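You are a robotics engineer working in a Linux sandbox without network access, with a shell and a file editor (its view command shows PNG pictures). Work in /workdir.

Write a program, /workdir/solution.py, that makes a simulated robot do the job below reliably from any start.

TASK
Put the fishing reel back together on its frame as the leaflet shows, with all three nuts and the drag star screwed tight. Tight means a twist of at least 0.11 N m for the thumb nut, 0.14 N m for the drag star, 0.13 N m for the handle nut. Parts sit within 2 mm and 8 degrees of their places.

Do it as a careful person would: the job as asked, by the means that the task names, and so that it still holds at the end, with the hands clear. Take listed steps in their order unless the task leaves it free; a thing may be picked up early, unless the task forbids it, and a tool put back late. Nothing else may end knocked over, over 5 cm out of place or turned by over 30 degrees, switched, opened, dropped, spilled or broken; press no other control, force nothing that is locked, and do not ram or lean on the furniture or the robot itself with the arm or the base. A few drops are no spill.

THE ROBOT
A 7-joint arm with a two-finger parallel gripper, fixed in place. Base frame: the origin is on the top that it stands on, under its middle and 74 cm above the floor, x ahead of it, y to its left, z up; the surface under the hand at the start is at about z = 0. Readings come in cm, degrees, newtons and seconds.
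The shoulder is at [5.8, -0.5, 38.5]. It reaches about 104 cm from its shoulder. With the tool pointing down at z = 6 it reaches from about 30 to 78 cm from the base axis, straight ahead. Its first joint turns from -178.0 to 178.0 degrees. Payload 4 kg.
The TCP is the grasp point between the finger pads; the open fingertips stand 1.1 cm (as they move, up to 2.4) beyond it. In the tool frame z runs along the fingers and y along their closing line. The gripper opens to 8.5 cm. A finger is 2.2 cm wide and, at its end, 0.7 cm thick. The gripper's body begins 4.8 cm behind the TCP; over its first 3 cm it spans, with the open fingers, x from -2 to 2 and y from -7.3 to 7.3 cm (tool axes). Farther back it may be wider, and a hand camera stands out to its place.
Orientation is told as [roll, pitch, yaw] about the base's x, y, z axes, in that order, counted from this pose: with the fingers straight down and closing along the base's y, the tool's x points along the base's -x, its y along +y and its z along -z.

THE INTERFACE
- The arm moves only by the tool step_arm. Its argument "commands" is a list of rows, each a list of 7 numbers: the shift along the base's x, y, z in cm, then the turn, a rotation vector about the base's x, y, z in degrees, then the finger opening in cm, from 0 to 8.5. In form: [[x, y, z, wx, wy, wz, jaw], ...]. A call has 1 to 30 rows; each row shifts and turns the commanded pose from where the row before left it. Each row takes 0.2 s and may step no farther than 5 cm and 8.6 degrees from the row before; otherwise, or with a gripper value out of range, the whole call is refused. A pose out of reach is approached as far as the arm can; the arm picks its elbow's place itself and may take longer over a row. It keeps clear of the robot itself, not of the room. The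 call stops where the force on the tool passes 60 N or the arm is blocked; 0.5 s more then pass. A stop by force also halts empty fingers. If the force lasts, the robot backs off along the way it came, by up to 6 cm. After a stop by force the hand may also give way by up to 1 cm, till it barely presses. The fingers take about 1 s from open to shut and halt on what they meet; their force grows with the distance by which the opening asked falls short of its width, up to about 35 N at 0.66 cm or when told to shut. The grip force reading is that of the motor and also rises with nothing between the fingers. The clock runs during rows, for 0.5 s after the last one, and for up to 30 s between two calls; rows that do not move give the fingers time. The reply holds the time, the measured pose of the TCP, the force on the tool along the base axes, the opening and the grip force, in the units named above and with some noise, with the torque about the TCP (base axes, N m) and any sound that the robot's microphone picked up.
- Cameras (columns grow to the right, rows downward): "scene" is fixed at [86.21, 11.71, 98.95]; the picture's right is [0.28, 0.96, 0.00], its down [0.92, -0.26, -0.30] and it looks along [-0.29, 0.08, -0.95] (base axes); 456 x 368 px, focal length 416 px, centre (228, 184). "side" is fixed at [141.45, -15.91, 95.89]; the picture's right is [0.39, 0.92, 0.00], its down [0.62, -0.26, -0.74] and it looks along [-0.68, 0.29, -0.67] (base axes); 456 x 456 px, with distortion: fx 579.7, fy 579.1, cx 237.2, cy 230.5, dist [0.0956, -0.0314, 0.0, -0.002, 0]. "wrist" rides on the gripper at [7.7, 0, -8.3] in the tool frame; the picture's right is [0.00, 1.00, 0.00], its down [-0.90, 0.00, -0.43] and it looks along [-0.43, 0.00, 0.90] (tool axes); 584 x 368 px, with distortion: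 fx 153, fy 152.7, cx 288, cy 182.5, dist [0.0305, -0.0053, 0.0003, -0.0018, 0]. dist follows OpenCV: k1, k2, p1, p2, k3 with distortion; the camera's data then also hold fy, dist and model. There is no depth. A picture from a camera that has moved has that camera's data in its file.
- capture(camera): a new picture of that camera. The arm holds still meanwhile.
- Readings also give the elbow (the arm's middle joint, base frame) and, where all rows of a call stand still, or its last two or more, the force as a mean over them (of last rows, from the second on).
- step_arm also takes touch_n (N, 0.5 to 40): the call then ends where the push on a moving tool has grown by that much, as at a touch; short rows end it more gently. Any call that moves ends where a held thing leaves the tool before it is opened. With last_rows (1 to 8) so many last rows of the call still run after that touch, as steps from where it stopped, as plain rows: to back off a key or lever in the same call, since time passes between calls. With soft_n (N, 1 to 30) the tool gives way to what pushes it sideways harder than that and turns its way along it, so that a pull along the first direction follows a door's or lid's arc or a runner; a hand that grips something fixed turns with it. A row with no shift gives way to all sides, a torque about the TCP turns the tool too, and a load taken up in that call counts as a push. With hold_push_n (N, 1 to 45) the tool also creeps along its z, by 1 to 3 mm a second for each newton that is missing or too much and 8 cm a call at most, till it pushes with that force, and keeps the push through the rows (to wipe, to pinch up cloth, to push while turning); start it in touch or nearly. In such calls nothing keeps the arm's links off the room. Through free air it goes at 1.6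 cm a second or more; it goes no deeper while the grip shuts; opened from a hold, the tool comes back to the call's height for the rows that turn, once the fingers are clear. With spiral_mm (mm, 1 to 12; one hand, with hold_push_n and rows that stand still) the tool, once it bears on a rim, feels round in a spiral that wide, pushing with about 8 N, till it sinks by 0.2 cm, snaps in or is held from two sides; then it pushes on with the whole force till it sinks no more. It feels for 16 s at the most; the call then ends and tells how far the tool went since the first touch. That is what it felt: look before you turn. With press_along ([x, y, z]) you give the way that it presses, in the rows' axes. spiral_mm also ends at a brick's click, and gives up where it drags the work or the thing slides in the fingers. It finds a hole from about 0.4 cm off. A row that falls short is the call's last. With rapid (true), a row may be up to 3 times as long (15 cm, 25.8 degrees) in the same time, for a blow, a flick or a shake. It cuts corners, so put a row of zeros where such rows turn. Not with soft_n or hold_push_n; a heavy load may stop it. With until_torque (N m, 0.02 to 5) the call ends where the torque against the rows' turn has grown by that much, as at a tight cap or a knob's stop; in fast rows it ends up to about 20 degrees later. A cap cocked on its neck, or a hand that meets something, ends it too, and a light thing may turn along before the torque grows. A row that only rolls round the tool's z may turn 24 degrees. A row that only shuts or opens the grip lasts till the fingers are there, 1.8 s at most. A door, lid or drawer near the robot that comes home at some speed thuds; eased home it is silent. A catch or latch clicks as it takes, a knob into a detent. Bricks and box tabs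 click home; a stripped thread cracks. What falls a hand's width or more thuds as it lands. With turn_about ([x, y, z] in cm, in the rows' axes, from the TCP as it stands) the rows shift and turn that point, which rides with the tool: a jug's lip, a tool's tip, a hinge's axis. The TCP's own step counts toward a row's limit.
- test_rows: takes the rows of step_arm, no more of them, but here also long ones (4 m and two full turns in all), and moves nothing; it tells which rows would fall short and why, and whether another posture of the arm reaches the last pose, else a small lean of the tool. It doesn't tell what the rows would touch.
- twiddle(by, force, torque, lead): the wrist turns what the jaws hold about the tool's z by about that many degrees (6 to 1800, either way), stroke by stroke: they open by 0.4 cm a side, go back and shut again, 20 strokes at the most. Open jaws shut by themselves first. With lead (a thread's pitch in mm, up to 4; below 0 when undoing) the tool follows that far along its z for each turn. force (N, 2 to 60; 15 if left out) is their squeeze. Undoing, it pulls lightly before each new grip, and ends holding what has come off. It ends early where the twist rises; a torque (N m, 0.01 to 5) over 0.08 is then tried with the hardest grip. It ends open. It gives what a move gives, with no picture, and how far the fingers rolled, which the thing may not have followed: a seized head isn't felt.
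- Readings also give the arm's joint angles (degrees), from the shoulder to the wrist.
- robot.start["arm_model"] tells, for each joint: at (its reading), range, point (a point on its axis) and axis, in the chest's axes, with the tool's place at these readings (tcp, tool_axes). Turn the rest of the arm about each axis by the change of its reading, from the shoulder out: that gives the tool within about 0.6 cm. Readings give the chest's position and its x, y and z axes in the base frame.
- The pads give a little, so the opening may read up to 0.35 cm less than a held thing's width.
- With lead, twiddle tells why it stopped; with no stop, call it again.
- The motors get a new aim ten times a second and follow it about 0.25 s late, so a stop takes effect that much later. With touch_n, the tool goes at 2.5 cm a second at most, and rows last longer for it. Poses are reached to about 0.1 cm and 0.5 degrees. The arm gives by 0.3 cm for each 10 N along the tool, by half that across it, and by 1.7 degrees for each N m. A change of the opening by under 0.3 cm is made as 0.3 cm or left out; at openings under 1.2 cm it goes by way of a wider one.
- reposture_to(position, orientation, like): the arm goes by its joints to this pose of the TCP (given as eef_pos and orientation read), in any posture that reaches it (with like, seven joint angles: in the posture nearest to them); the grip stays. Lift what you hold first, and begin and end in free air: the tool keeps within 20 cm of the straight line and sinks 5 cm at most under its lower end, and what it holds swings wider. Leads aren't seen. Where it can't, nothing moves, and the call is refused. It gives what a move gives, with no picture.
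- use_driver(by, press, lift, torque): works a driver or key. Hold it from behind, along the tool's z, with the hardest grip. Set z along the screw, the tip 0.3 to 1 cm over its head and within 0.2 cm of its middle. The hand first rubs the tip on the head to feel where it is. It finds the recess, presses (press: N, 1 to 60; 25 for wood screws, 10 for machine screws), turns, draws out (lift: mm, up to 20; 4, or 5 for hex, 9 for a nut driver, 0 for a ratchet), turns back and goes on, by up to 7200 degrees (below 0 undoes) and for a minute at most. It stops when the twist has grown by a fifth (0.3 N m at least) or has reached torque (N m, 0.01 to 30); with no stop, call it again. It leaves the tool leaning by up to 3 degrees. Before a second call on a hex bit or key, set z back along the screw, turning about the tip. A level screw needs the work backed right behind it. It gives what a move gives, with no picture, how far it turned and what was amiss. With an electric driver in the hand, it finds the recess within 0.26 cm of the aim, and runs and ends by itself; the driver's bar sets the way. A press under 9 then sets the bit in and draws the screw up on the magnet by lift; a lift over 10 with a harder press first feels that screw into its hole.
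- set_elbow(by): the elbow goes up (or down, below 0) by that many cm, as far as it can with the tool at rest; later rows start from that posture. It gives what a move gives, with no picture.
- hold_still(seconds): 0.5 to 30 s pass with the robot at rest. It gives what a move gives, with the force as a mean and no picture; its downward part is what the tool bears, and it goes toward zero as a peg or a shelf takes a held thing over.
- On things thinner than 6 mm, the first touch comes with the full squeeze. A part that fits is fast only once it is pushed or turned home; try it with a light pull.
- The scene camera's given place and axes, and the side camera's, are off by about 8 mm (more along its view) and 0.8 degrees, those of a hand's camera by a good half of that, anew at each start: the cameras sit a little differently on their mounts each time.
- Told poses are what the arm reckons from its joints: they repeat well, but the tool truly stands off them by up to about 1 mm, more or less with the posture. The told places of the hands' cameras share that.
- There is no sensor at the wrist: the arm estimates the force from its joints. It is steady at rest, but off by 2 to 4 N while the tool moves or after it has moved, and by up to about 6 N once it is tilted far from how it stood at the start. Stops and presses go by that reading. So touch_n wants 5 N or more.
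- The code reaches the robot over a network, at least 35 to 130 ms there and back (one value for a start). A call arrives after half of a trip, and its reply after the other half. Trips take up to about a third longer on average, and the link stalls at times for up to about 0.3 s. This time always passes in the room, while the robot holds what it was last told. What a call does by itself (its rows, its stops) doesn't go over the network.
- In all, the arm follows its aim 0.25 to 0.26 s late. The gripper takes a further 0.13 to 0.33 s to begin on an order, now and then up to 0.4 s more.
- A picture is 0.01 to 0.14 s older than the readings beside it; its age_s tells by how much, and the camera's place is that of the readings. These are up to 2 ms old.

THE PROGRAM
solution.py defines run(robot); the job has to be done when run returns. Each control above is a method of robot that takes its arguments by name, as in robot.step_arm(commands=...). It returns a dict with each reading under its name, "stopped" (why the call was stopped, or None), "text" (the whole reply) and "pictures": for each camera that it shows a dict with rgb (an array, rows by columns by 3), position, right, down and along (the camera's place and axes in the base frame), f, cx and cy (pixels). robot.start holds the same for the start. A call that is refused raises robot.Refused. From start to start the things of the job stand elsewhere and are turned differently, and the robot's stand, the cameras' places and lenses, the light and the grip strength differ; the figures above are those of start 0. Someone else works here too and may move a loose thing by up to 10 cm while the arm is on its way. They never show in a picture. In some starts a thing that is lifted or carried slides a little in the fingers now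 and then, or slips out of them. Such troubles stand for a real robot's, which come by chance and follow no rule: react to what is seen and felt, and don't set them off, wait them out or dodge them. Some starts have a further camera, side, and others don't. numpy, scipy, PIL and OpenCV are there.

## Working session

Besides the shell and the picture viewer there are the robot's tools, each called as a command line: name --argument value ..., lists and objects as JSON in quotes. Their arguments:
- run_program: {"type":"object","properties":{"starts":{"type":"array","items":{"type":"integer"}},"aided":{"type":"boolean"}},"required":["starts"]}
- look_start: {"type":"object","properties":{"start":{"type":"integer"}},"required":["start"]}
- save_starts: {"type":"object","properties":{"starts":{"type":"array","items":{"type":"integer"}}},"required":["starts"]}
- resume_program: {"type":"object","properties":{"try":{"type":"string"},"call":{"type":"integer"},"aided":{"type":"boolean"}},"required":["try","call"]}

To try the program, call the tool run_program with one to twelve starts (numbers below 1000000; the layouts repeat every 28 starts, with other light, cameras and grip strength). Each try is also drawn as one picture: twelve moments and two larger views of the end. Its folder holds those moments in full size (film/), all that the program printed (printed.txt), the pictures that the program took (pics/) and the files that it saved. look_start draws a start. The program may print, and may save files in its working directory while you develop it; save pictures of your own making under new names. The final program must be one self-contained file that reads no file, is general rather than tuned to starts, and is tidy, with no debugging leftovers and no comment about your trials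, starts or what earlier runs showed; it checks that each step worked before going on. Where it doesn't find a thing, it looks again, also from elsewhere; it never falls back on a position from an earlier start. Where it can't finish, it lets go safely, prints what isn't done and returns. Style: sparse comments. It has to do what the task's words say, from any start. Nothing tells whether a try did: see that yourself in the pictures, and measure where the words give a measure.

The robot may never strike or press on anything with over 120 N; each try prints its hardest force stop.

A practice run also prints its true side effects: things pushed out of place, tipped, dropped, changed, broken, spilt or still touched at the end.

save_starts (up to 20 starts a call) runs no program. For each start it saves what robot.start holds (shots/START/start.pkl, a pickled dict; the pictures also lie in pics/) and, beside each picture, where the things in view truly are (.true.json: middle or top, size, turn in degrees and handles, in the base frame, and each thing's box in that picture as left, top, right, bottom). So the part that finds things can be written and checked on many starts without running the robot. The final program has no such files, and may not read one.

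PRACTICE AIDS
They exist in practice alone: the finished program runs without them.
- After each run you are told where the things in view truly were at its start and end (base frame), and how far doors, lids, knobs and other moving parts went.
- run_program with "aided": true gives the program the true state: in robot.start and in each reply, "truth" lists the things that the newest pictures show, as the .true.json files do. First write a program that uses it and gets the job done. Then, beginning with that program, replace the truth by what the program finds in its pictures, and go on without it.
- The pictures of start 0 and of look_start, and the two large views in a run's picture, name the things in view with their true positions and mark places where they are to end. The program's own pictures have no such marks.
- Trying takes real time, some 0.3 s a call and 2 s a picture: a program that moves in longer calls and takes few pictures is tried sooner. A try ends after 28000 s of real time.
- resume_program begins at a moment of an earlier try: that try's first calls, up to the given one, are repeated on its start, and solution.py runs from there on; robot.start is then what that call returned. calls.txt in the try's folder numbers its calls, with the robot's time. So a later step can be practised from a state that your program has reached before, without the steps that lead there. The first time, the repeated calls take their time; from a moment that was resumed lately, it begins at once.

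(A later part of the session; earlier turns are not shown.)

```bash
cd /workdir; cat src/c_arm.py src/d_view.py
```

```text
# ---------------------------------------------------------------- the arm

CAMERA = np.array([7.7, 0., -8.3])
TOUCH = 8.
HIGHEST_SWING = 78      # beyond this turn of the first joint the upper arm nears the stand's pole
STAND = Kind('stand', [Solid(rectangle(21, 34.5, 1.5, 4.75), 7, 10, DARK), rod(11, 0, 7, DARK),
                       rod(4.8, 10, 30, DARK, 6), rod(3.2, 10, 70, DARK, -5.5, 17.5)], 10.)
STAND.cloud = np.vstack([STAND.cloud, *itertools.product(np.arange(-3, 12, 1.5), np.arange(-12, 22, 1.5), (7, 10))])


def fingertip(opening):
    """How far the fingertips stand beyond the TCP."""
    return np.sqrt(5.75 ** 2 - (opening / 2 - .55) ** 2) - 3.3


def hand_boxes(opening):
    """The hand as boxes in tool axes, each a low and a high corner; the two pads come first."""
    tip, half = fingertip(opening), opening / 2
    pad = np.array([(-1.1, half, tip - 3.75), (1.1, half + .75, tip)])
    link = np.array([(-1.8, half + .1, tip - 7.2), (1.8, half + 3.2, tip - 3.7)])
    return np.array([
        pad, np.sort(pad * [1, -1, 1], 0), link, np.sort(link * [1, -1, 1], 0),
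        [(-2, -7.3, -9), (2, 7.3, -4.8)], [(-4.4, -4.4, -31), (4.4, 4.4, -7.8)],
        [(-6.2, -2.2, -12), (10, 2.2, -7.4)], [(0, -4.8, -17), (8.5, 4.8, -12)]])


def corners(box):
    return np.array(list(itertools.product(*np.transpose(box))))


def segment_gap(points, a, b):
    share = np.clip((points - a) @ (b - a) / np.dot(b - a, b - a), 0, 1)
    return np.linalg.norm(points - a - share[:, None] * (b - a), axis=1).min()


@dataclass
class Load:
    """What the hand holds: its pose in the tool's axes as reckoned and as first seen, its box, its width,
    and how far it could slide down without leaving the fingers."""
    held: np.ndarray
    seen: np.ndarray
    box: np.ndarray
    width: float
    slack: float


def box_gap(boxes, where, points):
    local = (points - where[:3, 3]) @ where[:3, :3]
    local = local[(abs(local[:, :2]) < 16).all(1) & (local[:, 2] < 16), None]
    outside = np.maximum(boxes[:, 0] - local, local - boxes[:, 1])
    return (np.linalg.norm(np.maximum(outside, 0), axis=2) + np.minimum(outside.max(2), 0)).min(initial=9.)


def lowest(boxes, where):
    return where[2, 3] + np.minimum(boxes[:, 0] * where[2, :3], boxes[:, 1] * where[2, :3]).sum(1).min()


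class Arm:
    def __init__(self, robot):
        self.robot = robot
        model = robot.start['arm_model']
        points = np.array(model['point']) + robot.start['chest position']
        tcp = np.array(model['tcp']) + robot.start['chest position']
        self.shoulder = np.r_[points[0, :2], points[1, 2]]
        self.links = np.linalg.norm(np.diff([points[1], points[3], points[5], tcp], axis=0), axis=1)
        self.limits = np.array(model['range'], float) + [4, -4]
        self.obstacles = STAND.cloud
        self.floor = 0.
        self.load = None
        self.note(robot.start)
        self.aim, self.jaw = self.tool, min(self.width, 8.5)

    def note(self, reply):
        self.reply = reply
        axes = Rotation.from_euler('xyz', reply['orientation'], degrees=True).as_matrix() @ TOOL_DOWN
        self.tool = pose(reply['eef_pos'], axes)
        self.joints = np.array(reply['joint angles'], float)
        self.width = reply['gripper_width']
        if self.load and (abs(self.width - self.load.width) > .6 or 'left the tool' in (reply['stopped'] or '')):
            self.load, self.aim = None, self.tool
            raise Slip('it slipped out of the fingers')
        return reply

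    def bearing(self, place):
        return heading(place[:2] - self.shoulder[:2])

    def reach(self, place):
        return np.linalg.norm(place[:2] - self.shoulder[:2])

    def skeleton(self, joints):
        """The elbow, the wrist and the tool's pose at these joint angles."""
        upper = rz(joints[0]) @ ry(joints[1])
        fore = upper @ rz(-joints[2]) @ ry(joints[3])
        axes = fore @ rz(-joints[4]) @ ry(joints[5]) @ rz(180 - joints[6])
        elbow = self.shoulder + self.links[0] * upper[:, 2]
        wrist = elbow + self.links[1] * fore[:, 2]
        return elbow, wrist, pose(wrist + self.links[2] * axes[:, 2], axes)

    def solve(self, goal, strict=True):
        """Joint angles for a tool pose, the elbow as high as the pole allows; None if out of reach."""
        upper_arm, forearm, hand = self.links
        span = goal[:3, 3] - hand * goal[:3, 2] - self.shoulder
        length = np.linalg.norm(span)
        if not 26 < length < upper_arm + forearm - .7:
            return None
        along = span / length
        above = UP - along[2] * along
        above /= np.linalg.norm(above)
        lean = np.arccos((upper_arm ** 2 + length ** 2 - forearm ** 2) / (2 * upper_arm * length))
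        for swivel in range(0, 75, 4):
            arm = np.cos(lean) * along + np.sin(lean) * spin(along * swivel) @ above
            first = heading(span) + wrap(heading(arm) - heading(span), 180)
            if first <= HIGHEST_SWING:
                break
        second = np.degrees(np.arctan2(arm @ rz(first)[:, 0], arm[2]))
        upper = rz(first) @ ry(second)
        fore = (span - upper_arm * arm) @ upper / forearm
        third, fourth = -heading(fore), np.degrees(np.arccos(np.clip(fore[2], -1, 1)))
        rest = (upper @ rz(-third) @ ry(fourth)).T @ goal[:3, :3]
        fifth = -wrap(heading(rest[:, 2]), 180)
        rest = rz(fifth) @ rest
        sixth = np.degrees(np.arctan2(rest[0, 2], rest[2, 2]))
        seventh = wrap(180 - heading((ry(-sixth) @ rest)[:, 0]))
        joints = np.array([first, second, third, fourth, fifth, sixth, seventh])
        fits = (joints > self.limits[:, 0]).all() and (joints < self.limits[:, 1]).all()
        fits = fits and first <= HIGHEST_SWING and (abs(sixth) > 10 or abs(fifth) < 20)
        return joints if fits or not strict else None

    def clearance(self, tool, opening=None, load=None, obstacles=None, elbow=None, sag=False):
        """The least gap between the table or the obstacles and the hand, what it holds and the forearm."""
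        boxes = hand_boxes(self.jaw if opening is None else opening)
        points = self.obstacles if obstacles is None else obstacles
        gaps = [box_gap(boxes, tool, points), lowest(boxes[2:], tool)]
        if self.floor:
            gaps.append(lowest(boxes, tool) - self.floor)
        if load:
            for where in (tool @ load.held, raised(tool @ load.held, -sag * load.slack)):
                gaps += [box_gap(load.box[None], where, points), lowest(load.box[None], where)]
        if elbow is not None:
            wrist = tool[:3, 3] - self.links[2] * tool[:3, 2]
            gaps += [segment_gap(points, wrist, elbow) - 6, wrist[2] - 6]
        return min(gaps)

    def free(self, tool, margin, strict=True, **hand):
        joints = self.solve(tool, strict)
        return joints is not None and self.clearance(tool, elbow=self.skeleton(joints)[0], **hand) >= margin

    def rows(self, start, goal, pace):
        shift, turn = goal[:3, 3] - start[:3, 3], spin_of(goal[:3, :3] @ start[:3, :3].T)
        count = max(1, int(np.ceil(max(np.linalg.norm(shift) / pace, np.linalg.norm(turn) / 8))))
        return [[*map(float, np.r_[shift, turn] / count), float(self.jaw)] for _ in range(count)]

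    def send(self, rows, goal, **options):
        """Runs the rows and tells whether they came to their end."""
        for first in range(0, len(rows), 30):
            if self.note(self.robot.step_arm(commands=rows[first:first + 30], **options))['stopped']:
                self.aim = self.tool
                return False
        self.aim = goal
        return True

    def move(self, goal, pace=4., **options):
        if not self.send(self.rows(self.aim, goal, pace), goal, **options) and distance(self.tool, goal) > 1:
            raise Trouble('the arm was stopped on its way')

    def touch(self, goal, pace):
        """Moves toward the goal till the hand, or what it holds, meets something."""
        self.send(self.rows(self.aim, goal, pace), goal, touch_n=TOUCH)

    def settle(self, goal, pace=2.):
        """Moves to the goal and takes out what the readings still differ by."""
        self.move(goal, pace)
        for _ in range(3):
            turn = np.linalg.norm(spin_of(goal[:3, :3] @ self.tool[:3, :3].T))
            if apart(goal, self.tool) < .03 and abs(goal[2, 3] - self.tool[2, 3]) < .06 and turn < .35:
                break
            self.aim = self.tool
            self.move(goal)

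    def grip(self, opening):
        self.jaw = float(np.clip(opening, 0, 8.5))
        self.note(self.robot.step_arm(commands=[[0, 0, 0, 0, 0, 0, self.jaw]]))
        return self.width

    def feel_round(self, width):
        """Presses down and feels round for a hole."""
        self.note(self.robot.step_arm(commands=[[0, 0, 0, 0, 0, 0, self.jaw]] * 3, hold_push_n=10, spiral_mm=width,
                                      press_along=[0, 0, -1]))
        self.aim = self.tool

    def wiggle(self):
        """Circles and rocks the tool a little while it presses down."""
        phase = np.linspace(0, 4 * np.pi, 29)
        swell = np.minimum(1, np.minimum(phase, phase[::-1]) / 2.5)[:, None]
        waves = np.cos(phase[:, None] * (1, 1, 0, 1.5, 1.5, 1.5) - np.radians((0, 90, 0, 0, 90, 90)))
        steps = np.diff(swell * waves * (.25, .25, 0, 1.7, 1.7, 1.2), axis=0).tolist()
        self.note(self.robot.step_arm(commands=[step + [self.jaw] for step in steps], hold_push_n=7,
                                      press_along=[0, 0, -1]))
        self.aim = self.tool

    def twiddle(self, by, torque, lead):
        """Turns a nut; tells how far the fingers rolled and the twist at which they stopped."""
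        reply = self.note(self.robot.twiddle(by=by, torque=torque, lead=lead))
        self.aim, self.jaw, stop = self.tool, self.width, reply['stopped'] or ''
        slipping = re.search(r'about ([\d.]+) N m', stop)
        return float(reply['fingers rolled']), float(slipping[1]) if slipping else torque * ('torque asked' in stop)

    def sweep(self, start, end):
        count = int(abs(end - start).max() / 3) + 2
        return [self.skeleton(start + share * (end - start)) for share in np.linspace(0, 1, count)]

    def exits(self, tool, joints, hand):
        """Poses above or behind this one that it reaches unhindered in a straight line, with their joint angles."""
        found, margin = [(0, tool, joints)], min(self.clearance(tool, **hand) - .3, .5)
        ways = [UP] if slant(tool) < 8 else [UP, -tool[:3, 2], rz(heading(-tool[:3, 2])) @ (.97, 0, .24)]
        for way in ways:
            for length in range(1, 33):
                spot = shifted(tool, way * length)
                if not self.free(spot, margin, strict=False, **hand):
                    break
                if length % 3 == 0:
                    found.append((length, spot, joints + wrap(self.solve(spot, False) - joints)))
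        return [f for f in found if self.clearance(f[1], sag=True, **hand) >= 1.5]

    def route(self, goal, hand):
        """How far and where to go straight out, and the postures to swing through from there."""
        ways = itertools.product(self.exits(self.aim, self.joints, hand), self.exits(goal, self.solve(goal), hand))
        ways = sorted(ways, key=lambda pair: pair[0][0] + pair[1][0])
        for detour in (False, True):
            for (length, out, start), (_, into, end) in ways:
                legs = [(into, end)]
                if detour:
                    bearing = (self.bearing(out[:3, 3]) + self.bearing(into[:3, 3])) / 2
                    via = pose(self.shoulder + rz(bearing) @ (45, 0, 0), pointing(bearing))
                    legs.insert(0, (via, self.solve(via)))
                postures = [start] + [joints for _, joints in legs]
                if all(self.clearance(tool, elbow=elbow, sag=True, **hand) >= 1.5
                       for a, b in zip(postures, postures[1:]) for elbow, _, tool in self.sweep(a, b)):
                    return length, out, legs
        raise Trouble('no clear way for the arm')

    def swing(self, goal, joints):
        """Goes by the joints to a posture."""
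        angles = Rotation.from_matrix(goal[:3, :3] @ TOOL_DOWN).as_euler('xyz', degrees=True)
        try:
            self.note(self.robot.reposture_to(position=goal[:3, 3].tolist(), orientation=angles.tolist(),
                                              like=joints.tolist()))
            self.aim = self.tool if self.reply['stopped'] else goal
        except self.robot.Refused:
            path = [self.aim] + [tool for _, _, tool in self.sweep(self.joints, joints)[2:-1:2]]
            self.send([row for a, b in zip(path, path[1:] + [goal]) for row in self.rows(a, b, 4.5)], goal)
            if abs(self.joints[2] - joints[2]) > 20:
                self.note(self.robot.set_elbow(by=20))
        if distance(self.tool, goal) > 1:
            self.move(raised(self.tool, 3), 1.)
            raise Trouble('the arm fell short of its goal')

    def travel(self, goal):
        """Goes through free air to a pose, round what is known to be in the way."""
        for _ in range(4):
            length, out, legs = self.route(goal, dict(opening=min(self.width, 8.5), load=self.load))
            if not length:
                break
            self.move(out)
        for spot, joints in legs:
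            self.swing(spot, joints)
        if not np.allclose(goal, self.aim):
            self.move(goal, **dict(touch_n=TOUCH) if self.load else {})

# ---------------------------------------------------------------- pictures

def table_colour(rgb):
    r, g, b = (rgb[::2, ::2].reshape(-1, 3) + 1.).T
    blue = (b > 1.13 * r) & (g > 1.05 * r) & (b > .95 * g) & (b > 60)
    return np.median(np.c_[r, g, b][blue] if blue.sum() > 200 else np.c_[r, g, b], 0)


def shades(colour):
    """Lightness, warmth and greenness, all zero on the table."""
    r, g, b = np.moveaxis(np.log(np.maximum(colour, 0) + .03) - .03, -1, 0)
    return np.stack([(r + g + b) / 3, r - b, g - (r + b) / 2], -1)


def likeness(shade, colour, spread):
    return np.exp(-.5 * (((shade - shades(np.array(colour))) / spread) ** 2).sum(-1)).astype('f4')


class View:
    """A picture with its camera; mount corrects the told place and turn, in the camera's own axes."""

    def __init__(self, picture, mount=np.zeros(6), lens=None, opening=8.5):
        self.colour = (picture['rgb'] / table_colour(picture['rgb'])).astype('f4')
        self.focal = np.array([picture['f'], picture.get('fy', picture['f'])])
        self.centre = np.array([picture['cx'], picture['cy']])
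        self.lens = np.r_[picture.get('dist', ()), np.zeros(5)][:5]
        axes = Rotation.from_matrix(np.transpose([picture['right'], picture['down'], picture['along']]))
        self.told = pose(picture['position'], axes.as_matrix())
        self.tool, self.opening = None if lens is None else self.told @ inverse(lens), opening
        self.correct(mount)
        self.clear = self.unhidden()

    def correct(self, mount):
        self.camera = self.told @ pose(mount[:3], spin(mount[3:]))
        self.place = self.camera[:3, 3]
        return self

    def project(self, points):
        local = (np.asarray(points, float) - self.place) @ self.camera[:3, :3]
        x, y = np.moveaxis(np.clip(local[..., :2] / np.maximum(local[..., 2:], 1e-3), -9, 9), -1, 0)
        k1, k2, p1, p2, k3 = self.lens
        r2 = np.minimum(x * x + y * y, 6.)
        gain = 1 + r2 * (k1 + r2 * (k2 + r2 * k3))
        bent = [x * gain + 2 * p1 * x * y + p2 * (r2 + 2 * x * x), y * gain + p1 * (r2 + 2 * y * y) + 2 * p2 * x * y]
        return np.stack(bent, -1) * self.focal + self.centre

    def sample(self, image, points):
        pixels = self.project(points).astype('f4')
        return cv2.remap(image, pixels[..., 0], pixels[..., 1], cv2.INTER_LINEAR)

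    def scale(self, point):
        """Pixels to a centimetre at that point."""
        return self.focal[0] / max((point - self.place) @ self.camera[:3, 2], 1.)

    def cover(self, mask, points, value=0):
        cv2.fillConvexPoly(mask, cv2.convexHull(self.project(points).round().astype('i4')), value)

    def unhidden(self, border=3):
        """One where the hand is not in the way."""
        mask = np.ones(self.colour.shape[:2], 'f4')
        if self.tool is not None:
            for box in hand_boxes(self.opening)[:5]:
                self.cover(mask, apply(self.tool, corners(box)))
        return cv2.erode(mask, np.ones((2 * border + 1,) * 2, 'u1'))


def grid(middle, half, step, z):
    steps = np.arange(-round(half / step), round(half / step) + 1) * step
    x, y = np.meshgrid(middle[0] + steps, middle[1] + steps)
    return np.dstack([x, y, np.full_like(x, z)])


def spot_frame(view, middle, half):
    """The likeliest place of the frame, a red disc on a wooden board on the table, and its score."""
    places = grid(middle, half, .5, FRAME.face)
    shade = shades(view.sample(view.colour, places))
    wood, red = likeness(shade, WOOD, (.5, .25, .1)), likeness(shade, RED, (.5, .35, .2))
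    table = likeness(shade, TABLE, (.55, .12, .06))
    best = 0., None
    for yaw in range(0, 180, 6):
        x, y, _ = np.moveaxis(grid((0, 0), 11, .5, 0) @ rz(yaw), -1, 0)
        radius, beyond = np.hypot(x, y), np.maximum(abs(x) - 8, abs(y) - 5.7)
        zones = [(wood, (beyond < -.4) & (radius > 5)), (red, (radius < 3.8) & (radius > 1.3)),
                 (table, (beyond > .6) & (beyond < 2))]
        score = np.prod([cv2.filter2D(image, -1, (zone / zone.sum()).astype('f4')) for image, zone in zones], 0)
        if score.max() > best[0]:
            best = score.max(), flat(*places.reshape(-1, 3)[score.argmax(), :2], yaw)
    return best
```

```bash
cd /workdir; cat src/e_fit.py src/f_search.py
```

```text
FINE = 4
BLUR = .85
CONTRAST = (np.eye(3) - .55 / 3).astype('f4')      # shadows change lightness, so colour counts for more
SLIDES = [(1, 0, 0, 0, 0, 0), (0, 1, 0, 0, 0, 0)]
TURN = [(0, 0, 0, 0, 0, 1)]


def coverage(view, kind, where, window, blur=BLUR):
    """For each pixel of the window, the share of the ground and of each colour's level and steep faces."""
    low, size = window
    pixels = ((view.project(apply(where, kind.ends)) - low + .5) * FINE - .5) * 16
    pixels = np.clip(pixels, -2e5, 2e5).round().astype('i4')
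    eye, lying, faces = apply(inverse(where), view.place)[2], int(abs(where[2, 2]) < .75), []
    for solid in kind.solids:
        count, label = len(solid.outline), 1 + 2 * kind.colours.index(solid.colour)
        both, pixels = pixels[:2 * count], pixels[2 * count:]
        nearness = -abs(eye - np.clip(eye, solid.bottom, solid.top))
        if not solid.hole:
            faces.append((nearness, 0, label + 1 - lying, cv2.convexHull(both)))
        if nearness:
            faces.append((nearness, 1 + solid.hole, label + lying, both[count:] if eye > solid.top else both[:count]))
    labels = np.zeros(size[::-1] * FINE, 'u1')
    for _, _, label, outline in sorted(faces, key=lambda face: face[:2]):
        cv2.fillConvexPoly(labels, outline, label, shift=4)
    shares = [cv2.resize(cv2.compare(labels, label, cv2.CMP_EQ), tuple(size), interpolation=cv2.INTER_AREA)
              for label in range(len(kind.palette))]
    return cv2.GaussianBlur(np.dstack(shares).astype('f4') / 255, (0, 0), blur)


def nudged(where, move):
    """The pose shifted, and turned about its own origin."""
    return pose(where[:3, 3] + move[:3], spin(move[3:]) @ where[:3, :3])


def displacement(kind, a, b):
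    """How far the points of a thing are apart at most between two of its poses."""
    return np.linalg.norm(apply(a, kind.ends) - apply(b, kind.ends), axis=1).max()


class Patch:
    """The pixels of a view on and round a thing, with the colours that explain them best."""

    def __init__(self, view, kind, where, usable=None, ring=2.5, blur=BLUR):
        self.view, self.kind, self.where, self.blur = view, kind, where, blur
        outline = view.project(apply(where, kind.ends))
        limits = np.array(view.colour.shape[1::-1])
        low = np.clip(np.floor(outline.min(0) - ring - 3), 0, limits - 2).astype(int)
        high = np.clip(np.ceil(outline.max(0) + ring + 3), low + 2, limits).astype(int)
        self.window = low, high - low
        crop = np.s_[low[1]:high[1], low[0]:high[0]]
        shares = coverage(view, kind, where, self.window, blur)
        outside = cv2.distanceTransform((shares[..., 0] > .5).astype('u1'), cv2.DIST_L2, 3)
        weights = np.clip(ring + 1 - outside, 0, 1) * (view.clear if usable is None else usable)[crop]
        self.chosen = weights > 0
        self.weights, self.shares = weights[self.chosen], shares[self.chosen]
        self.pixels = view.colour[crop][self.chosen]
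        area = cv2.contourArea(cv2.convexHull(outline.astype('f4')))
        self.seen = (self.weights @ (1 - self.shares[:, 0])) / max((1 - shares[..., 0]).sum(), 1.)
        self.seen *= min(1., cv2.contourArea(cv2.convexHull(np.clip(outline, 0, limits).astype('f4'))) / max(area, 1.))
        self.trust = self.weights
        for _ in range(3):
            weighted = self.shares.T * self.trust
            self.palette = np.linalg.solve(weighted @ self.shares + .5 * np.eye(len(kind.palette)),
                                           weighted @ self.pixels + .5 * kind.palette)
            self.error = (self.pixels - self.shares @ self.palette) @ CONTRAST
            self.trust = self.weights / (1 + (self.error ** 2).sum(1) / .15 ** 2)

    def gain(self):
        """How much better the thing explains the pixels than the bare ground does."""
        bare, drawn = [np.log1p((error ** 2).sum(1) / .2 ** 2)
                       for error in ((self.pixels - self.palette[0]) @ CONTRAST, self.error)]
        return self.weights @ (bare - drawn)

    def slopes(self, moves):
        """How the pixels change with each move, and the moves scaled to about a third of a pixel."""
        step = .3 / self.view.scale(self.where[:3, 3])
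        sizes = np.array([step if any(move[:3]) else np.degrees(step / self.kind.radius) for move in moves])
        change = [np.subtract(*[coverage(self.view, self.kind, nudged(self.where, np.multiply(move, size * way)),
                                         self.window, self.blur)[self.chosen] for way in (1, -1)])
                  @ self.palette @ CONTRAST / (2 * size) for move, size in zip(moves, sizes)]
        return np.array(change)


def fit(views, kind, where, moves=None, blurs=(BLUR,) * 5, masks=None, **options):
    """Moves the thing's pose till its drawing agrees with the views."""
    moves = moves or SLIDES + TURN * bool(kind.symmetry or not upright(where))
    for blur in blurs:
        normal, pull = 1e-3 * np.eye(len(moves)), np.zeros(len(moves))
        for view, mask in zip(views, masks or [None] * len(views)):
            patch = Patch(view, kind, where, mask, blur=blur, **options)
            slopes = patch.slopes(moves)
            normal += np.einsum('apc,p,bpc->ab', slopes, patch.trust, slopes)
            pull += np.einsum('apc,p,pc->a', slopes, patch.trust, patch.error)
        move = 1.4 * np.linalg.solve(normal, pull) @ moves
        length = np.linalg.norm(move[:3]) + np.radians(np.linalg.norm(move[3:])) * kind.radius
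        where = nudged(where, move * min(1, .4 / max(length, 1e-9)))
        if length < .004 and blur == blurs[-1]:
            break
    return where


def misfit(view, kind, where):
    """The mean disagreement of the picture with the thing in its usual colours, from zero to one."""
    patch = Patch(view, kind, where)
    gaps = ((shades(patch.pixels) - shades(patch.shares @ kind.palette)) / (.5, .25, .12)) ** 2
    return 1 - patch.weights @ np.exp(-.5 * gaps.sum(1)) / max(patch.weights.sum(), 1.)


def calibrate(views, frame):
    """The hand camera's mounting error and the frame's pose, from the marks on the frame."""
    mount, sightings = np.zeros(6), []
    guesses = [fit([view], FRAME, frame, blurs=(2.5, 2.5, 2, 1.5, 1.2, 1, 1, 1)) for view in views]
    place = np.r_[frame[:2, 3], heading(frame[:3, 0])]

    def errors(values):
        return np.concatenate([view.correct(values[:6]).project(apply(flat(*values[6:]), mark)) - pixel
                               for view, mark, pixel in sightings] + [values[:6] * .02])

    for _ in range(2):
        sightings.clear()
        for (view, guess), (kind, mark) in itertools.product(zip(views, guesses), MARKS):
            start = guess @ pose(mark)
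            found = fit([view], kind, start, blurs=(1.3,) + (BLUR,) * 5, ring=2)
            if apart(found, start) < .4 and Patch(view, kind, found).seen > .9:
                sightings.append((view, mark, view.project(found[:3, 3])))
        if len(sightings) < 3 * len(views):
            raise Trouble('too few marks of the frame were seen')
        result = least_squares(errors, np.r_[mount, place], loss='cauchy', f_scale=.3)
        mount, place = result.x[:6], result.x[6:]
        guesses = [flat(*place)] * len(views)
        spread = np.median(abs(errors(result.x)))
    if spread > .4:
        raise Trouble('the marks of the frame do not agree')
    frame = min((flat(*place[:2], place[2] + half) for half in (0, 180)),
                key=lambda where: sum(misfit(view, FRAME, where) for view in views))
    return mount, frame, spread, len(sightings)


def spot_leaflet(views, frame):
    """The pose of the leaflet: paper within its sheet's outline and none just outside of it."""
    def border(inset):
        across, up = np.linspace(inset - 21, 21 - inset, 15), np.linspace(inset, 30 - inset, 11)
        return np.vstack([sheet_points(across, up[[0, -1], None]), sheet_points(across[[0, -1], None], up)])

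    papers = [(likeness(shades(view.colour), PAPER, (.45, .13, .06)) - .3) * view.clear for view in views]
    points = np.vstack([border(.5), sheet_points(np.linspace(-18, 18, 9)[:, None], np.linspace(3, 27, 6)), border(-.7)])
    signs = np.r_[np.ones(len(points) - len(border(0))), -np.ones(len(border(0)))]

    def best(xs, ys, yaws):
        offsets = np.array(list(itertools.product(xs, ys, [0])), float)[:, None]
        scores = [sum(view.sample(paper, apply(frame, points @ rz(yaw).T + offsets)) @ signs
                      for view, paper in zip(views, papers)) for yaw in yaws]
        yaw, offset = np.unravel_index(np.argmax(scores), np.shape(scores))
        return *offsets[offset, 0, :2], yaws[yaw], np.max(scores) / len(views)

    x, y, yaw, _ = best(np.arange(-24, 25, 2), np.arange(16, 48, 1.5), np.arange(-45, 46, 5))
    x, y, yaw, score = best(*[middle + np.arange(-5, 6) * step for middle, step in ((x, .4), (y, .3), (yaw, 1))])
    return frame @ flat(x, y, yaw), score


# ---------------------------------------------------------------- finding things

FAIR, POOR = .32, .25


@dataclass(eq=False)
class Thing:
    kind: Kind
    pose: np.ndarray = None
    fitted: bool = False
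    unsure: bool = False
    retaken: int = 0
    turned: float = 0.
    last_seen: np.ndarray = None

    @property
    def middle(self):
        """The place on the ground under its middle."""
        return apply(self.pose, self.kind.middle(self.pose[2, 2] > .7)) * (1, 1, 0)

    @property
    def cloud(self):
        return apply(self.pose, self.kind.cloud)

    @property
    def pieces(self):
        return [apply(self.pose, solid.ends) for solid in self.kind.solids if not solid.hole]


def masked(view, pieces, thing=None):
    """One where neither the hand nor any of these convex pieces is seen, except those behind the thing."""
    mask = np.ones_like(view.clear)
    for piece in pieces:
        view.cover(mask, piece)
    if thing is not None:
        front = np.zeros_like(mask)
        for piece in thing.pieces:
            view.cover(front, piece, 1)
        reach = np.linalg.norm(thing.pose[:2, 3] - view.place[:2])
        for piece in pieces:
            if np.linalg.norm(piece[:, :2] - view.place[:2], axis=1).min() < reach:
                view.cover(front, piece)
        mask = np.maximum(mask, front)
    return view.clear * cv2.erode(mask, np.ones((3, 3), 'u1'))


def worth(view, places):
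    """How well the view shows these places: near and from above is best."""
    sight = view.place - places
    distance = np.linalg.norm(sight, axis=-1)
    return (sight[..., 2] / distance) ** 2 * (30 / distance) ** 2


def agreement(kind, shares, pixels, ground=TABLE):
    """For each pixel, how well the usual colours explain it under some shading and gloss."""
    palette = np.vstack([np.multiply(ground, .8), kind.palette[1:]])
    shiny = np.r_[0, np.repeat([colour in METALS for colour in kind.colours], 2)]
    steep = np.arange(len(palette)) % 2 == 0
    expected, shares = shares @ palette, shares[..., None]
    doubts = np.hstack([shares * palette * (.3 + .2 * shiny[:, None]), shares * .3 * (shiny * steep)[:, None] * TABLE,
                        (1 - shares[:, :1]) * .1 * np.array(PALE),
                        .25 * np.sqrt(shares) * (palette - expected[:, None])])
    spread = np.einsum('pli,plj->pij', doubts, doubts) + (.02 + .04 * expected.max(1))[:, None, None] ** 2 * np.eye(3)
    gaps = pixels - expected
    return np.exp(-.25 * (gaps * np.linalg.solve(spread, gaps[..., None])[..., 0]).sum(1))


def rating(views, masks, kind, where):
    """From zero to one, how well the thing, with table or wood round it, explains the views."""
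    inside, around, seen = np.array([0, 1e-3]), np.array([1e-3, 1e-3]), 0.
    for view, mask in zip(views, masks):
        patch = Patch(view, kind, where, mask, ring=max(2.5, .5 * view.scale(where[:3, 3])))
        agrees = np.maximum(agreement(kind, patch.shares, patch.pixels),
                            .9 * agreement(kind, patch.shares, patch.pixels, np.multiply(WOOD, .8)))
        agrees = np.stack([agrees, np.ones_like(agrees)])
        inside = inside + agrees @ (patch.weights * (1 - patch.shares[:, 0]))
        around = around + agrees @ (patch.weights * patch.shares[:, 0])
        seen = max(seen, patch.seen)
    return inside[0] / inside[1] * around[0] / around[1] * min(1, seen / .7)


def merged(things, origin):
    """Upright things as one shape in the origin's axes."""
    solids = []
    for thing in things:
        local = inverse(origin) @ thing.pose
        solids += [replace(solid, outline=apply(local, level(solid.outline, 0))[:, :2], bottom=solid.bottom + local[2, 3],
                           top=solid.top + local[2, 3]) for solid in thing.kind.solids]
    return Kind('reel', solids, 0.)


def likeliest(views, things, options):
    """The one among the options, each a list of further things, that explains the views best."""
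    origin, scores = things[0].pose, np.zeros(len(options))
    shapes = [merged(things + option, origin) for option in options]
    cloud = np.vstack([thing.cloud for option in options for thing in option])
    for view in views:
        low, high = np.clip(bounds(view.project(cloud)) + [[-3], [4]], 0, view.colour.shape[1::-1]).astype(int)
        crop = np.s_[low[1]:high[1], low[0]:high[0]]
        if view.clear[crop].any():
            chosen = view.clear[crop] > 0
            scores += [agreement(shape, coverage(view, shape, origin, (low, high - low))[chosen],
                                 view.colour[crop][chosen]).sum() for shape in shapes]
    log('likeliest', scores - scores.max())
    return options[scores.argmax()]


def postures(kind, peak, lean):
    """Guesses at the pose of a thing that rests so with its middle at the peak."""
    turns = range(0, 360, 45) if kind.symmetry == 360 or lean % 180 else [0]
    return [peak @ flat(0, 0, turn) @ kind.resting(lean) for turn in turns]


def ranked(views, masks, kind, poses):
    """The poses from the likeliest down; in doubt a thing is taken to be upright."""
    return sorted(poses, key=lambda where: -(1 + .04 * upright(where)) * sum(
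        Patch(view, kind, where, mask, ring=3).gain() for view, mask in zip(views, masks)))


def best_fit(views, masks, kind, guesses):
    rough = ranked(views[:1], masks, kind, [fit(views[:1], kind, guess, None, (2, 1.5, 1.2, 1), masks) for guess in guesses])
    fine = [fit(views, kind, guess, None, (1.2, 1, BLUR, BLUR), masks) for guess in rough[:len(views)]]
    return ranked(views, masks, kind, fine)[0]


def top_view(kind, where, half, step):
    """The number of each colour of the thing as it is seen from above, and zero round it."""
    labels = np.zeros((2 * round(half / step) + 1,) * 2, 'u1')
    for solid in sorted(kind.solids, key=lambda solid: apply(where, solid.ends)[:, 2].max()):
        if not solid.hole:
            outline = hull(apply(where, solid.ends)[:, :2]) / step + len(labels) // 2
            cv2.fillConvexPoly(labels, (outline * 16).round().astype('i4'), kind.colours.index(solid.colour) + 1, shift=4)
    return labels


class Search:
    """Looks for things on a square of the table, in the parts of the views that nothing known explains."""
    STEP = .3

    def __init__(self, views, middle, half, pieces):
        self.views, self.masks = views, [masked(view, pieces) for view in views]
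        self.places = grid(middle, half, self.STEP, 0.)
        self.shades = [shades(view.colour).astype('f4') for view in views]
        self.worths = [worth(view, self.places).astype('f4') for view in views]
        table = [view.sample(cv2.blur(likeness(shade, TABLE, (.6, .12, .07)), (2, 2)) * view.clear, self.places)
                 for view, shade in zip(views, self.shades)]
        self.bare = np.max(table, 0)

    def open_spots(self):
        """Places with much bare table round them."""
        room = cv2.distanceTransform((cv2.blur(self.bare, (3, 3)) > .4).astype('u1'), cv2.DIST_L2, 5) * self.STEP
        return list(self.places[::10, ::10][room[::10, ::10] > 7])

    def explain(self, pieces):
        self.masks = [mask * masked(view, pieces) for view, mask in zip(self.views, self.masks)]

    def peaks(self, kind, lean, count=4):
        """Places and turns at which the thing's main colour shows, with bare table round it."""
        rest, yaws = kind.resting(lean), range(0, 360 if lean % 180 else kind.symmetry or 1, 15)
        half = np.abs(apply(rest, kind.ends)[:, :2]).max() + 1.8
        plans = [top_view(kind, flat(0, 0, yaw) @ rest, half, self.STEP) for yaw in yaws]
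        main = np.bincount(plans[0][plans[0] > 0]).argmax()
        colour, height = kind.colours[main - 1], apply(rest, kind.middle(lean < 45))[2]
        sums = np.zeros((*self.bare.shape, 2), 'f4')
        for view, shade, mask, weight in zip(self.views, self.shades, self.masks, self.worths):
            image = np.dstack([likeness(shade, colour, (.7 if colour in METALS else .45, .2, .11)) * mask, mask])
            sums += view.sample(image, self.places + height * UP) * weight[..., None]
        coloured = (sums[..., 0] + .1 * sums[..., 1]) / (sums[..., 1] + .05) * (1.2 - self.bare)
        bare = np.maximum(self.bare, .7 * (sums[..., 1] < .05))
        scores = []
        for plan in plans:
            gap = cv2.distanceTransform((plan == 0).astype('u1'), cv2.DIST_L2, 3) * self.STEP
            inner, ring = [cv2.filter2D(image, -1, (zone / zone.sum()).astype('f4'))
                           for image, zone in ((coloured, plan == main), (bare, (gap > .2) & (gap < 1)))]
            scores.append(inner * ring ** 2)
        best, found = np.max(scores, 0), []
        while len(found) < count and best.max() > max(.04, .3 * found[0][0] if found else 0):
            cell = np.unravel_index(best.argmax(), best.shape)
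            yaw = yaws[np.argmax([score[cell] for score in scores])]
            found.append((best[cell], flat(*self.places[cell][:2], yaw)))
            cv2.circle(best, tuple(map(int, cell[::-1])), int((kind.radius + .5) / self.STEP), 0, -1)
        return [where for _, where in found]

    def best_views(self, kind, where, count=3):
        cloud = apply(where, kind.cloud)[None]
        values = [worth(view, where[:3, 3]) * view.sample(mask, cloud).mean() ** 2
                  for view, mask in zip(self.views, self.masks)]
        order = [index for index in np.argsort(values)[::-1][:count] if values[index] > .02]
        return [self.views[index] for index in order], [self.masks[index] for index in order]

    def judge(self, kind, peak, lean):
        views, masks = self.best_views(kind, peak @ kind.resting(lean))
        where = best_fit(views, masks, kind, postures(kind, peak, lean)) if views else peak
        return rating(views, masks, kind, where), where

    def assign(self, kinds, leaning=False):
        """Yields the kinds with their poses, the surest first, each on what the others have left."""
        kinds = list(kinds)
        while kinds:
            sought = [*dict.fromkeys(kinds), *[stack for stack in STACKS if set(STACKS[stack]) <= set(kinds)]]
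            options = [(kind, *self.judge(kind, peak, lean))
                       for kind in sought for lean in (0,) + kind.leans * leaning for peak in self.peaks(kind, lean)]
            taken, bar = [], max([FAIR] + [.7 * score for _, score, _ in options])
            for kind, score, where in sorted(options, key=lambda option: -option[1] - .03 * option[0].radius):
                members = STACKS.get(kind, {kind: 0})
                alone = all(apart(where, thing.pose) > thing.kind.radius + .3 for thing in taken)
                if score > bar and alone and set(members) <= set(kinds):
                    taken.append(Thing(kind, where))
                    for member, z in members.items():
                        kinds.remove(member)
                        yield member, raised(where, z), score
            if not taken:
                return
            self.explain([piece for thing in taken for piece in thing.pieces])
```

```bash
cd /workdir; cat src/g_bench.py
```

```text
# ---------------------------------------------------------------- the bench

OUTLOOKS = (-30, 9), (-30, -15), (0, -18), (30, -15), (30, 9), (0, 12)
SAFE_HEIGHT = 9.
HOLDERS = BLOCK, PEG


class Bench:
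    """The robot with what it knows of the table."""

    def __init__(self, robot):
        self.robot, self.arm = robot, Arm(robot)
        self.lens = inverse(self.arm.tool) @ View(robot.start['pictures']['wrist']).told
        self.mount = np.zeros(6)
        self.frame = self.leaflet = None
        self.things = [Thing(kind) for kind in [seat.kind for seat in SEATS] + list(HOLDERS)]
        self.spots = []

    def picture(self):
        picture = self.robot.capture(camera='wrist')['pictures']['wrist']
        return View(picture, self.mount, self.lens, self.arm.width)

    def known(self, *without):
        things = [Thing(STAND, np.eye(4)), Thing(FRAME, self.frame), Thing(LEAFLET, self.leaflet), *self.things]
        return [thing for thing in things if thing.pose is not None and thing not in without]

    def obstacles(self, *without):
        return np.vstack([thing.cloud for thing in self.known(*without)])

    def pieces(self, *without):
        return [piece for thing in self.known(*without) for piece in thing.pieces]

    def travel(self, goal):
        self.arm.obstacles = self.obstacles()
        self.arm.travel(goal)

    def viewpoint(self, target, height, side=None):
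        """A tool pose that has the camera as nearly over the target as the arm can bring it."""
        self.arm.obstacles = self.obstacles()
        bearing, options = self.arm.bearing(target), []
        side = bearing if side is None else side
        for turn, tilt, pull in itertools.product(range(-180, 180, 30), range(-30, 46, 15), range(-24, 25, 4)):
            axes = pointing(side + turn, tilt)
            eye = target + rz(bearing) @ (pull, 0, height)
            x, y, z = (target - eye) @ axes
            if -.6 * z < x < .12 * z and abs(y) < .8 * z:
                options.append((abs(pull) + abs(tilt) / 6 + abs(turn) / 45, pose(eye - axes @ CAMERA, axes)))
        for _, tool in sorted(options, key=lambda option: option[0]):
            if self.arm.free(tool, 2.5):
                return tool
        raise Trouble('no place to look from')

    def look(self, target, height, side=None):
        self.travel(self.viewpoint(np.asarray(target, float), height, side))
        return self.picture()

    def find_frame(self):
        """Finds the frame and the leaflet, and corrects the hand camera's mounting on the way."""
        self.arm.floor = 27.5
        self.arm.move(raised(self.arm.aim, max(0, 33 - self.arm.aim[2, 3])))
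        spots = [spot_frame(View(picture), (35, 10), 70) for picture in self.robot.start['pictures'].values()]
        targets = [where[:3, 3] for score, where in sorted(spots, key=lambda spot: -spot[0]) if score > .05]
        targets += [self.arm.shoulder * (1, 1, 0) + rz(bearing) @ (50, 0, 0) for bearing in (30, -10, 70, -50)]
        for target in targets:
            score, frame = spot_frame(self.look(target, 42), target, 35)
            if score > .12:
                break
        else:
            raise Trouble('the frame was not found')
        views = [self.look(frame[:3, 3], 42)]
        self.frame, self.arm.floor = spot_frame(views[0], frame[:3, 3], 16)[1], SAFE_HEIGHT
        middle, bearing = self.frame[:3, 3], self.arm.bearing(self.frame[:3, 3])
        for turn, height, ahead in ((90, 27, -4), (150, 16.5, 0), (75, 16.5, -5), (0, 16.5, 0),
                                    (-75, 16.5, -5), (-150, 16.5, 0), (-90, 27, 4)):
            self.travel(pose(middle + rz(bearing + turn) @ (ahead, 0, height), pointing(bearing + turn)))
            views.append(self.picture())
        self.mount, self.frame, spread, count = calibrate(views[1:], self.frame)
        views = [view.correct(self.mount) for view in views]
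        self.leaflet, score = spot_leaflet(views, self.frame)
        log('calibrated', self.mount, self.frame[:2, 3], heading(self.frame[:3, 0]), spread, count, 'leaflet', self.leaflet[:2, 3], heading(self.leaflet[:3, 0]), score)
        return views

    def prepare(self):
        for tries_left in (2, 1, 0):
            try:
                return self.survey(self.find_frame(), (False, True))
            except Trouble:
                if not tries_left:
                    raise

    def missing(self):
        return [thing for thing in self.things if thing.pose is None and thing.kind.grips]

    def identify(self, views, middle, half, passes=(True,)):
        """Gives a pose to each thing that has none and shows in the views."""
        search = Search(views, middle, half, self.pieces())
        for leaning in passes:
            wanted = [thing for thing in self.things if thing.pose is None]
            for kind, where, score in search.assign([thing.kind for thing in wanted], leaning):
                thing = next(thing for thing in wanted if thing.kind is kind and thing.pose is None)
                thing.pose, thing.unsure = where, leaning
                log('found', kind.name, where[:3, 3], heading(where[:3, 0]), where[2, 2], score)
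            if not self.missing():
                break
        return search

    def survey(self, views, passes=(True,)):
        """Looks over the whole table, and again from other places while a part is missing."""
        outlooks = [apply(self.frame, (x, y, 0)) for x, y in OUTLOOKS]
        others = [self.arm.shoulder * (1, 1, 0) + rz(bearing) @ (reach, 0, 0)
                  for reach, way in ((28, 1), (72, -1)) for bearing in range(-60, 101, 40)[::way]]
        for targets in (outlooks, others):
            views += self.overlook([(target, 30) for target in targets])
            search = self.identify(views, self.frame[:2, 3], 66, passes)
            self.spots = self.spots or search.open_spots()
            if not self.missing():
                break

    def overlook(self, outlooks):
        """Views taken with the hand high over whatever may lie on the table."""
        self.arm.floor, views = SAFE_HEIGHT, []
        for outlook in outlooks:
            with suppress(Trouble):
                views.append(self.look(*outlook))
        self.arm.floor = 0.
        return views

    def lose(self, thing, place):
        """Forgets where the thing is, and the holder that it may have been moved with."""
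        thing.pose, thing.last_seen = None, place * (1, 1, 0)
        for other in self.things:
            if other.kind in HOLDERS and other.pose is not None and apart(other.pose, pose(place)) < 1:
                other.pose = None

    def seek(self, thing):
        """Looks for a thing where it was last seen, then everywhere."""
        log('SEEK', thing.kind.name, thing.last_seen)
        views = []
        if thing.last_seen is not None:
            bearing = self.arm.bearing(thing.last_seen)
            views = self.overlook([(thing.last_seen + rz(bearing + turn) @ (7, 0, 0), 27, bearing + turn)
                                   for turn in (90, 0, -90)])
            self.identify(views, thing.last_seen, 27)
        if thing.pose is None:
            self.survey(views)
        if thing.pose is None:
            raise Impasse(f'the {thing.kind.name} was not found')

    def flanking(self):
        """Views from either side of where the hand is."""
        middle, views = self.arm.aim, []
        for offset in (9, -9):
            tool = middle @ pose((0, offset, 0))
            if self.arm.free(tool, 2):
                self.travel(tool)
                views.append(self.picture())
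        return views

    def confirm(self, thing, views, leans=()):
        """Refines the thing's pose from close views, trying these other leans too, and tells whether it is there."""
        holders = [other for other in self.things if other.kind in HOLDERS]
        masks = [masked(view, self.pieces(thing, *holders), thing) for view in views]
        guesses = [[thing.pose]] + [postures(thing.kind, pose(thing.middle), lean) for lean in leans]
        where = ranked(views, masks, thing.kind, [best_fit(views, masks, thing.kind, poses) for poses in guesses])[0]
        score = min(rating(some, masks, thing.kind, where) for some in (views, views[:1]))
        log('confirm', thing.kind.name, where[:3, 3], 'moved', apart(where, thing.pose), 'up', where[2, 2], 'score', score, len(views), leans or '')
        if score > POOR:
            thing.pose = where
        return score > POOR

    def locate(self, thing):
        """Makes sure of the pose of a thing and of its neighbours from close by; returns the view from above."""
        for _ in range(3):
            if thing.pose is None:
                self.seek(thing)
            expected, view = thing.pose, self.look(thing.middle, 18 + thing.kind.face)
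            tag('look', thing.kind.name, thing.pose)
            there = not thing.unsure and self.confirm(thing, [view]) and apart(thing.pose, expected) < .5
            if there or self.confirm(thing, [view] + self.flanking(), (0, *thing.kind.leans)):
                for other in self.things:
                    if other is not thing and other.kind.grips and not other.fitted and other.pose is not None \
                            and apart(other.pose, thing.pose) < other.kind.radius + 6:
                        self.confirm(other, [view])
                return view
            self.lose(thing, thing.middle)
        raise Impasse(f'the {thing.kind.name} does not lie as the robot can make out')

    def inspect(self, place):
        """Views of a place on the reel."""
        view = self.look(place, 15)
        return [view] + self.flanking()

    def reel(self, *without):
        return [Thing(FRAME, self.frame)] + [thing for thing in self.things if thing.fitted and thing not in without]
```

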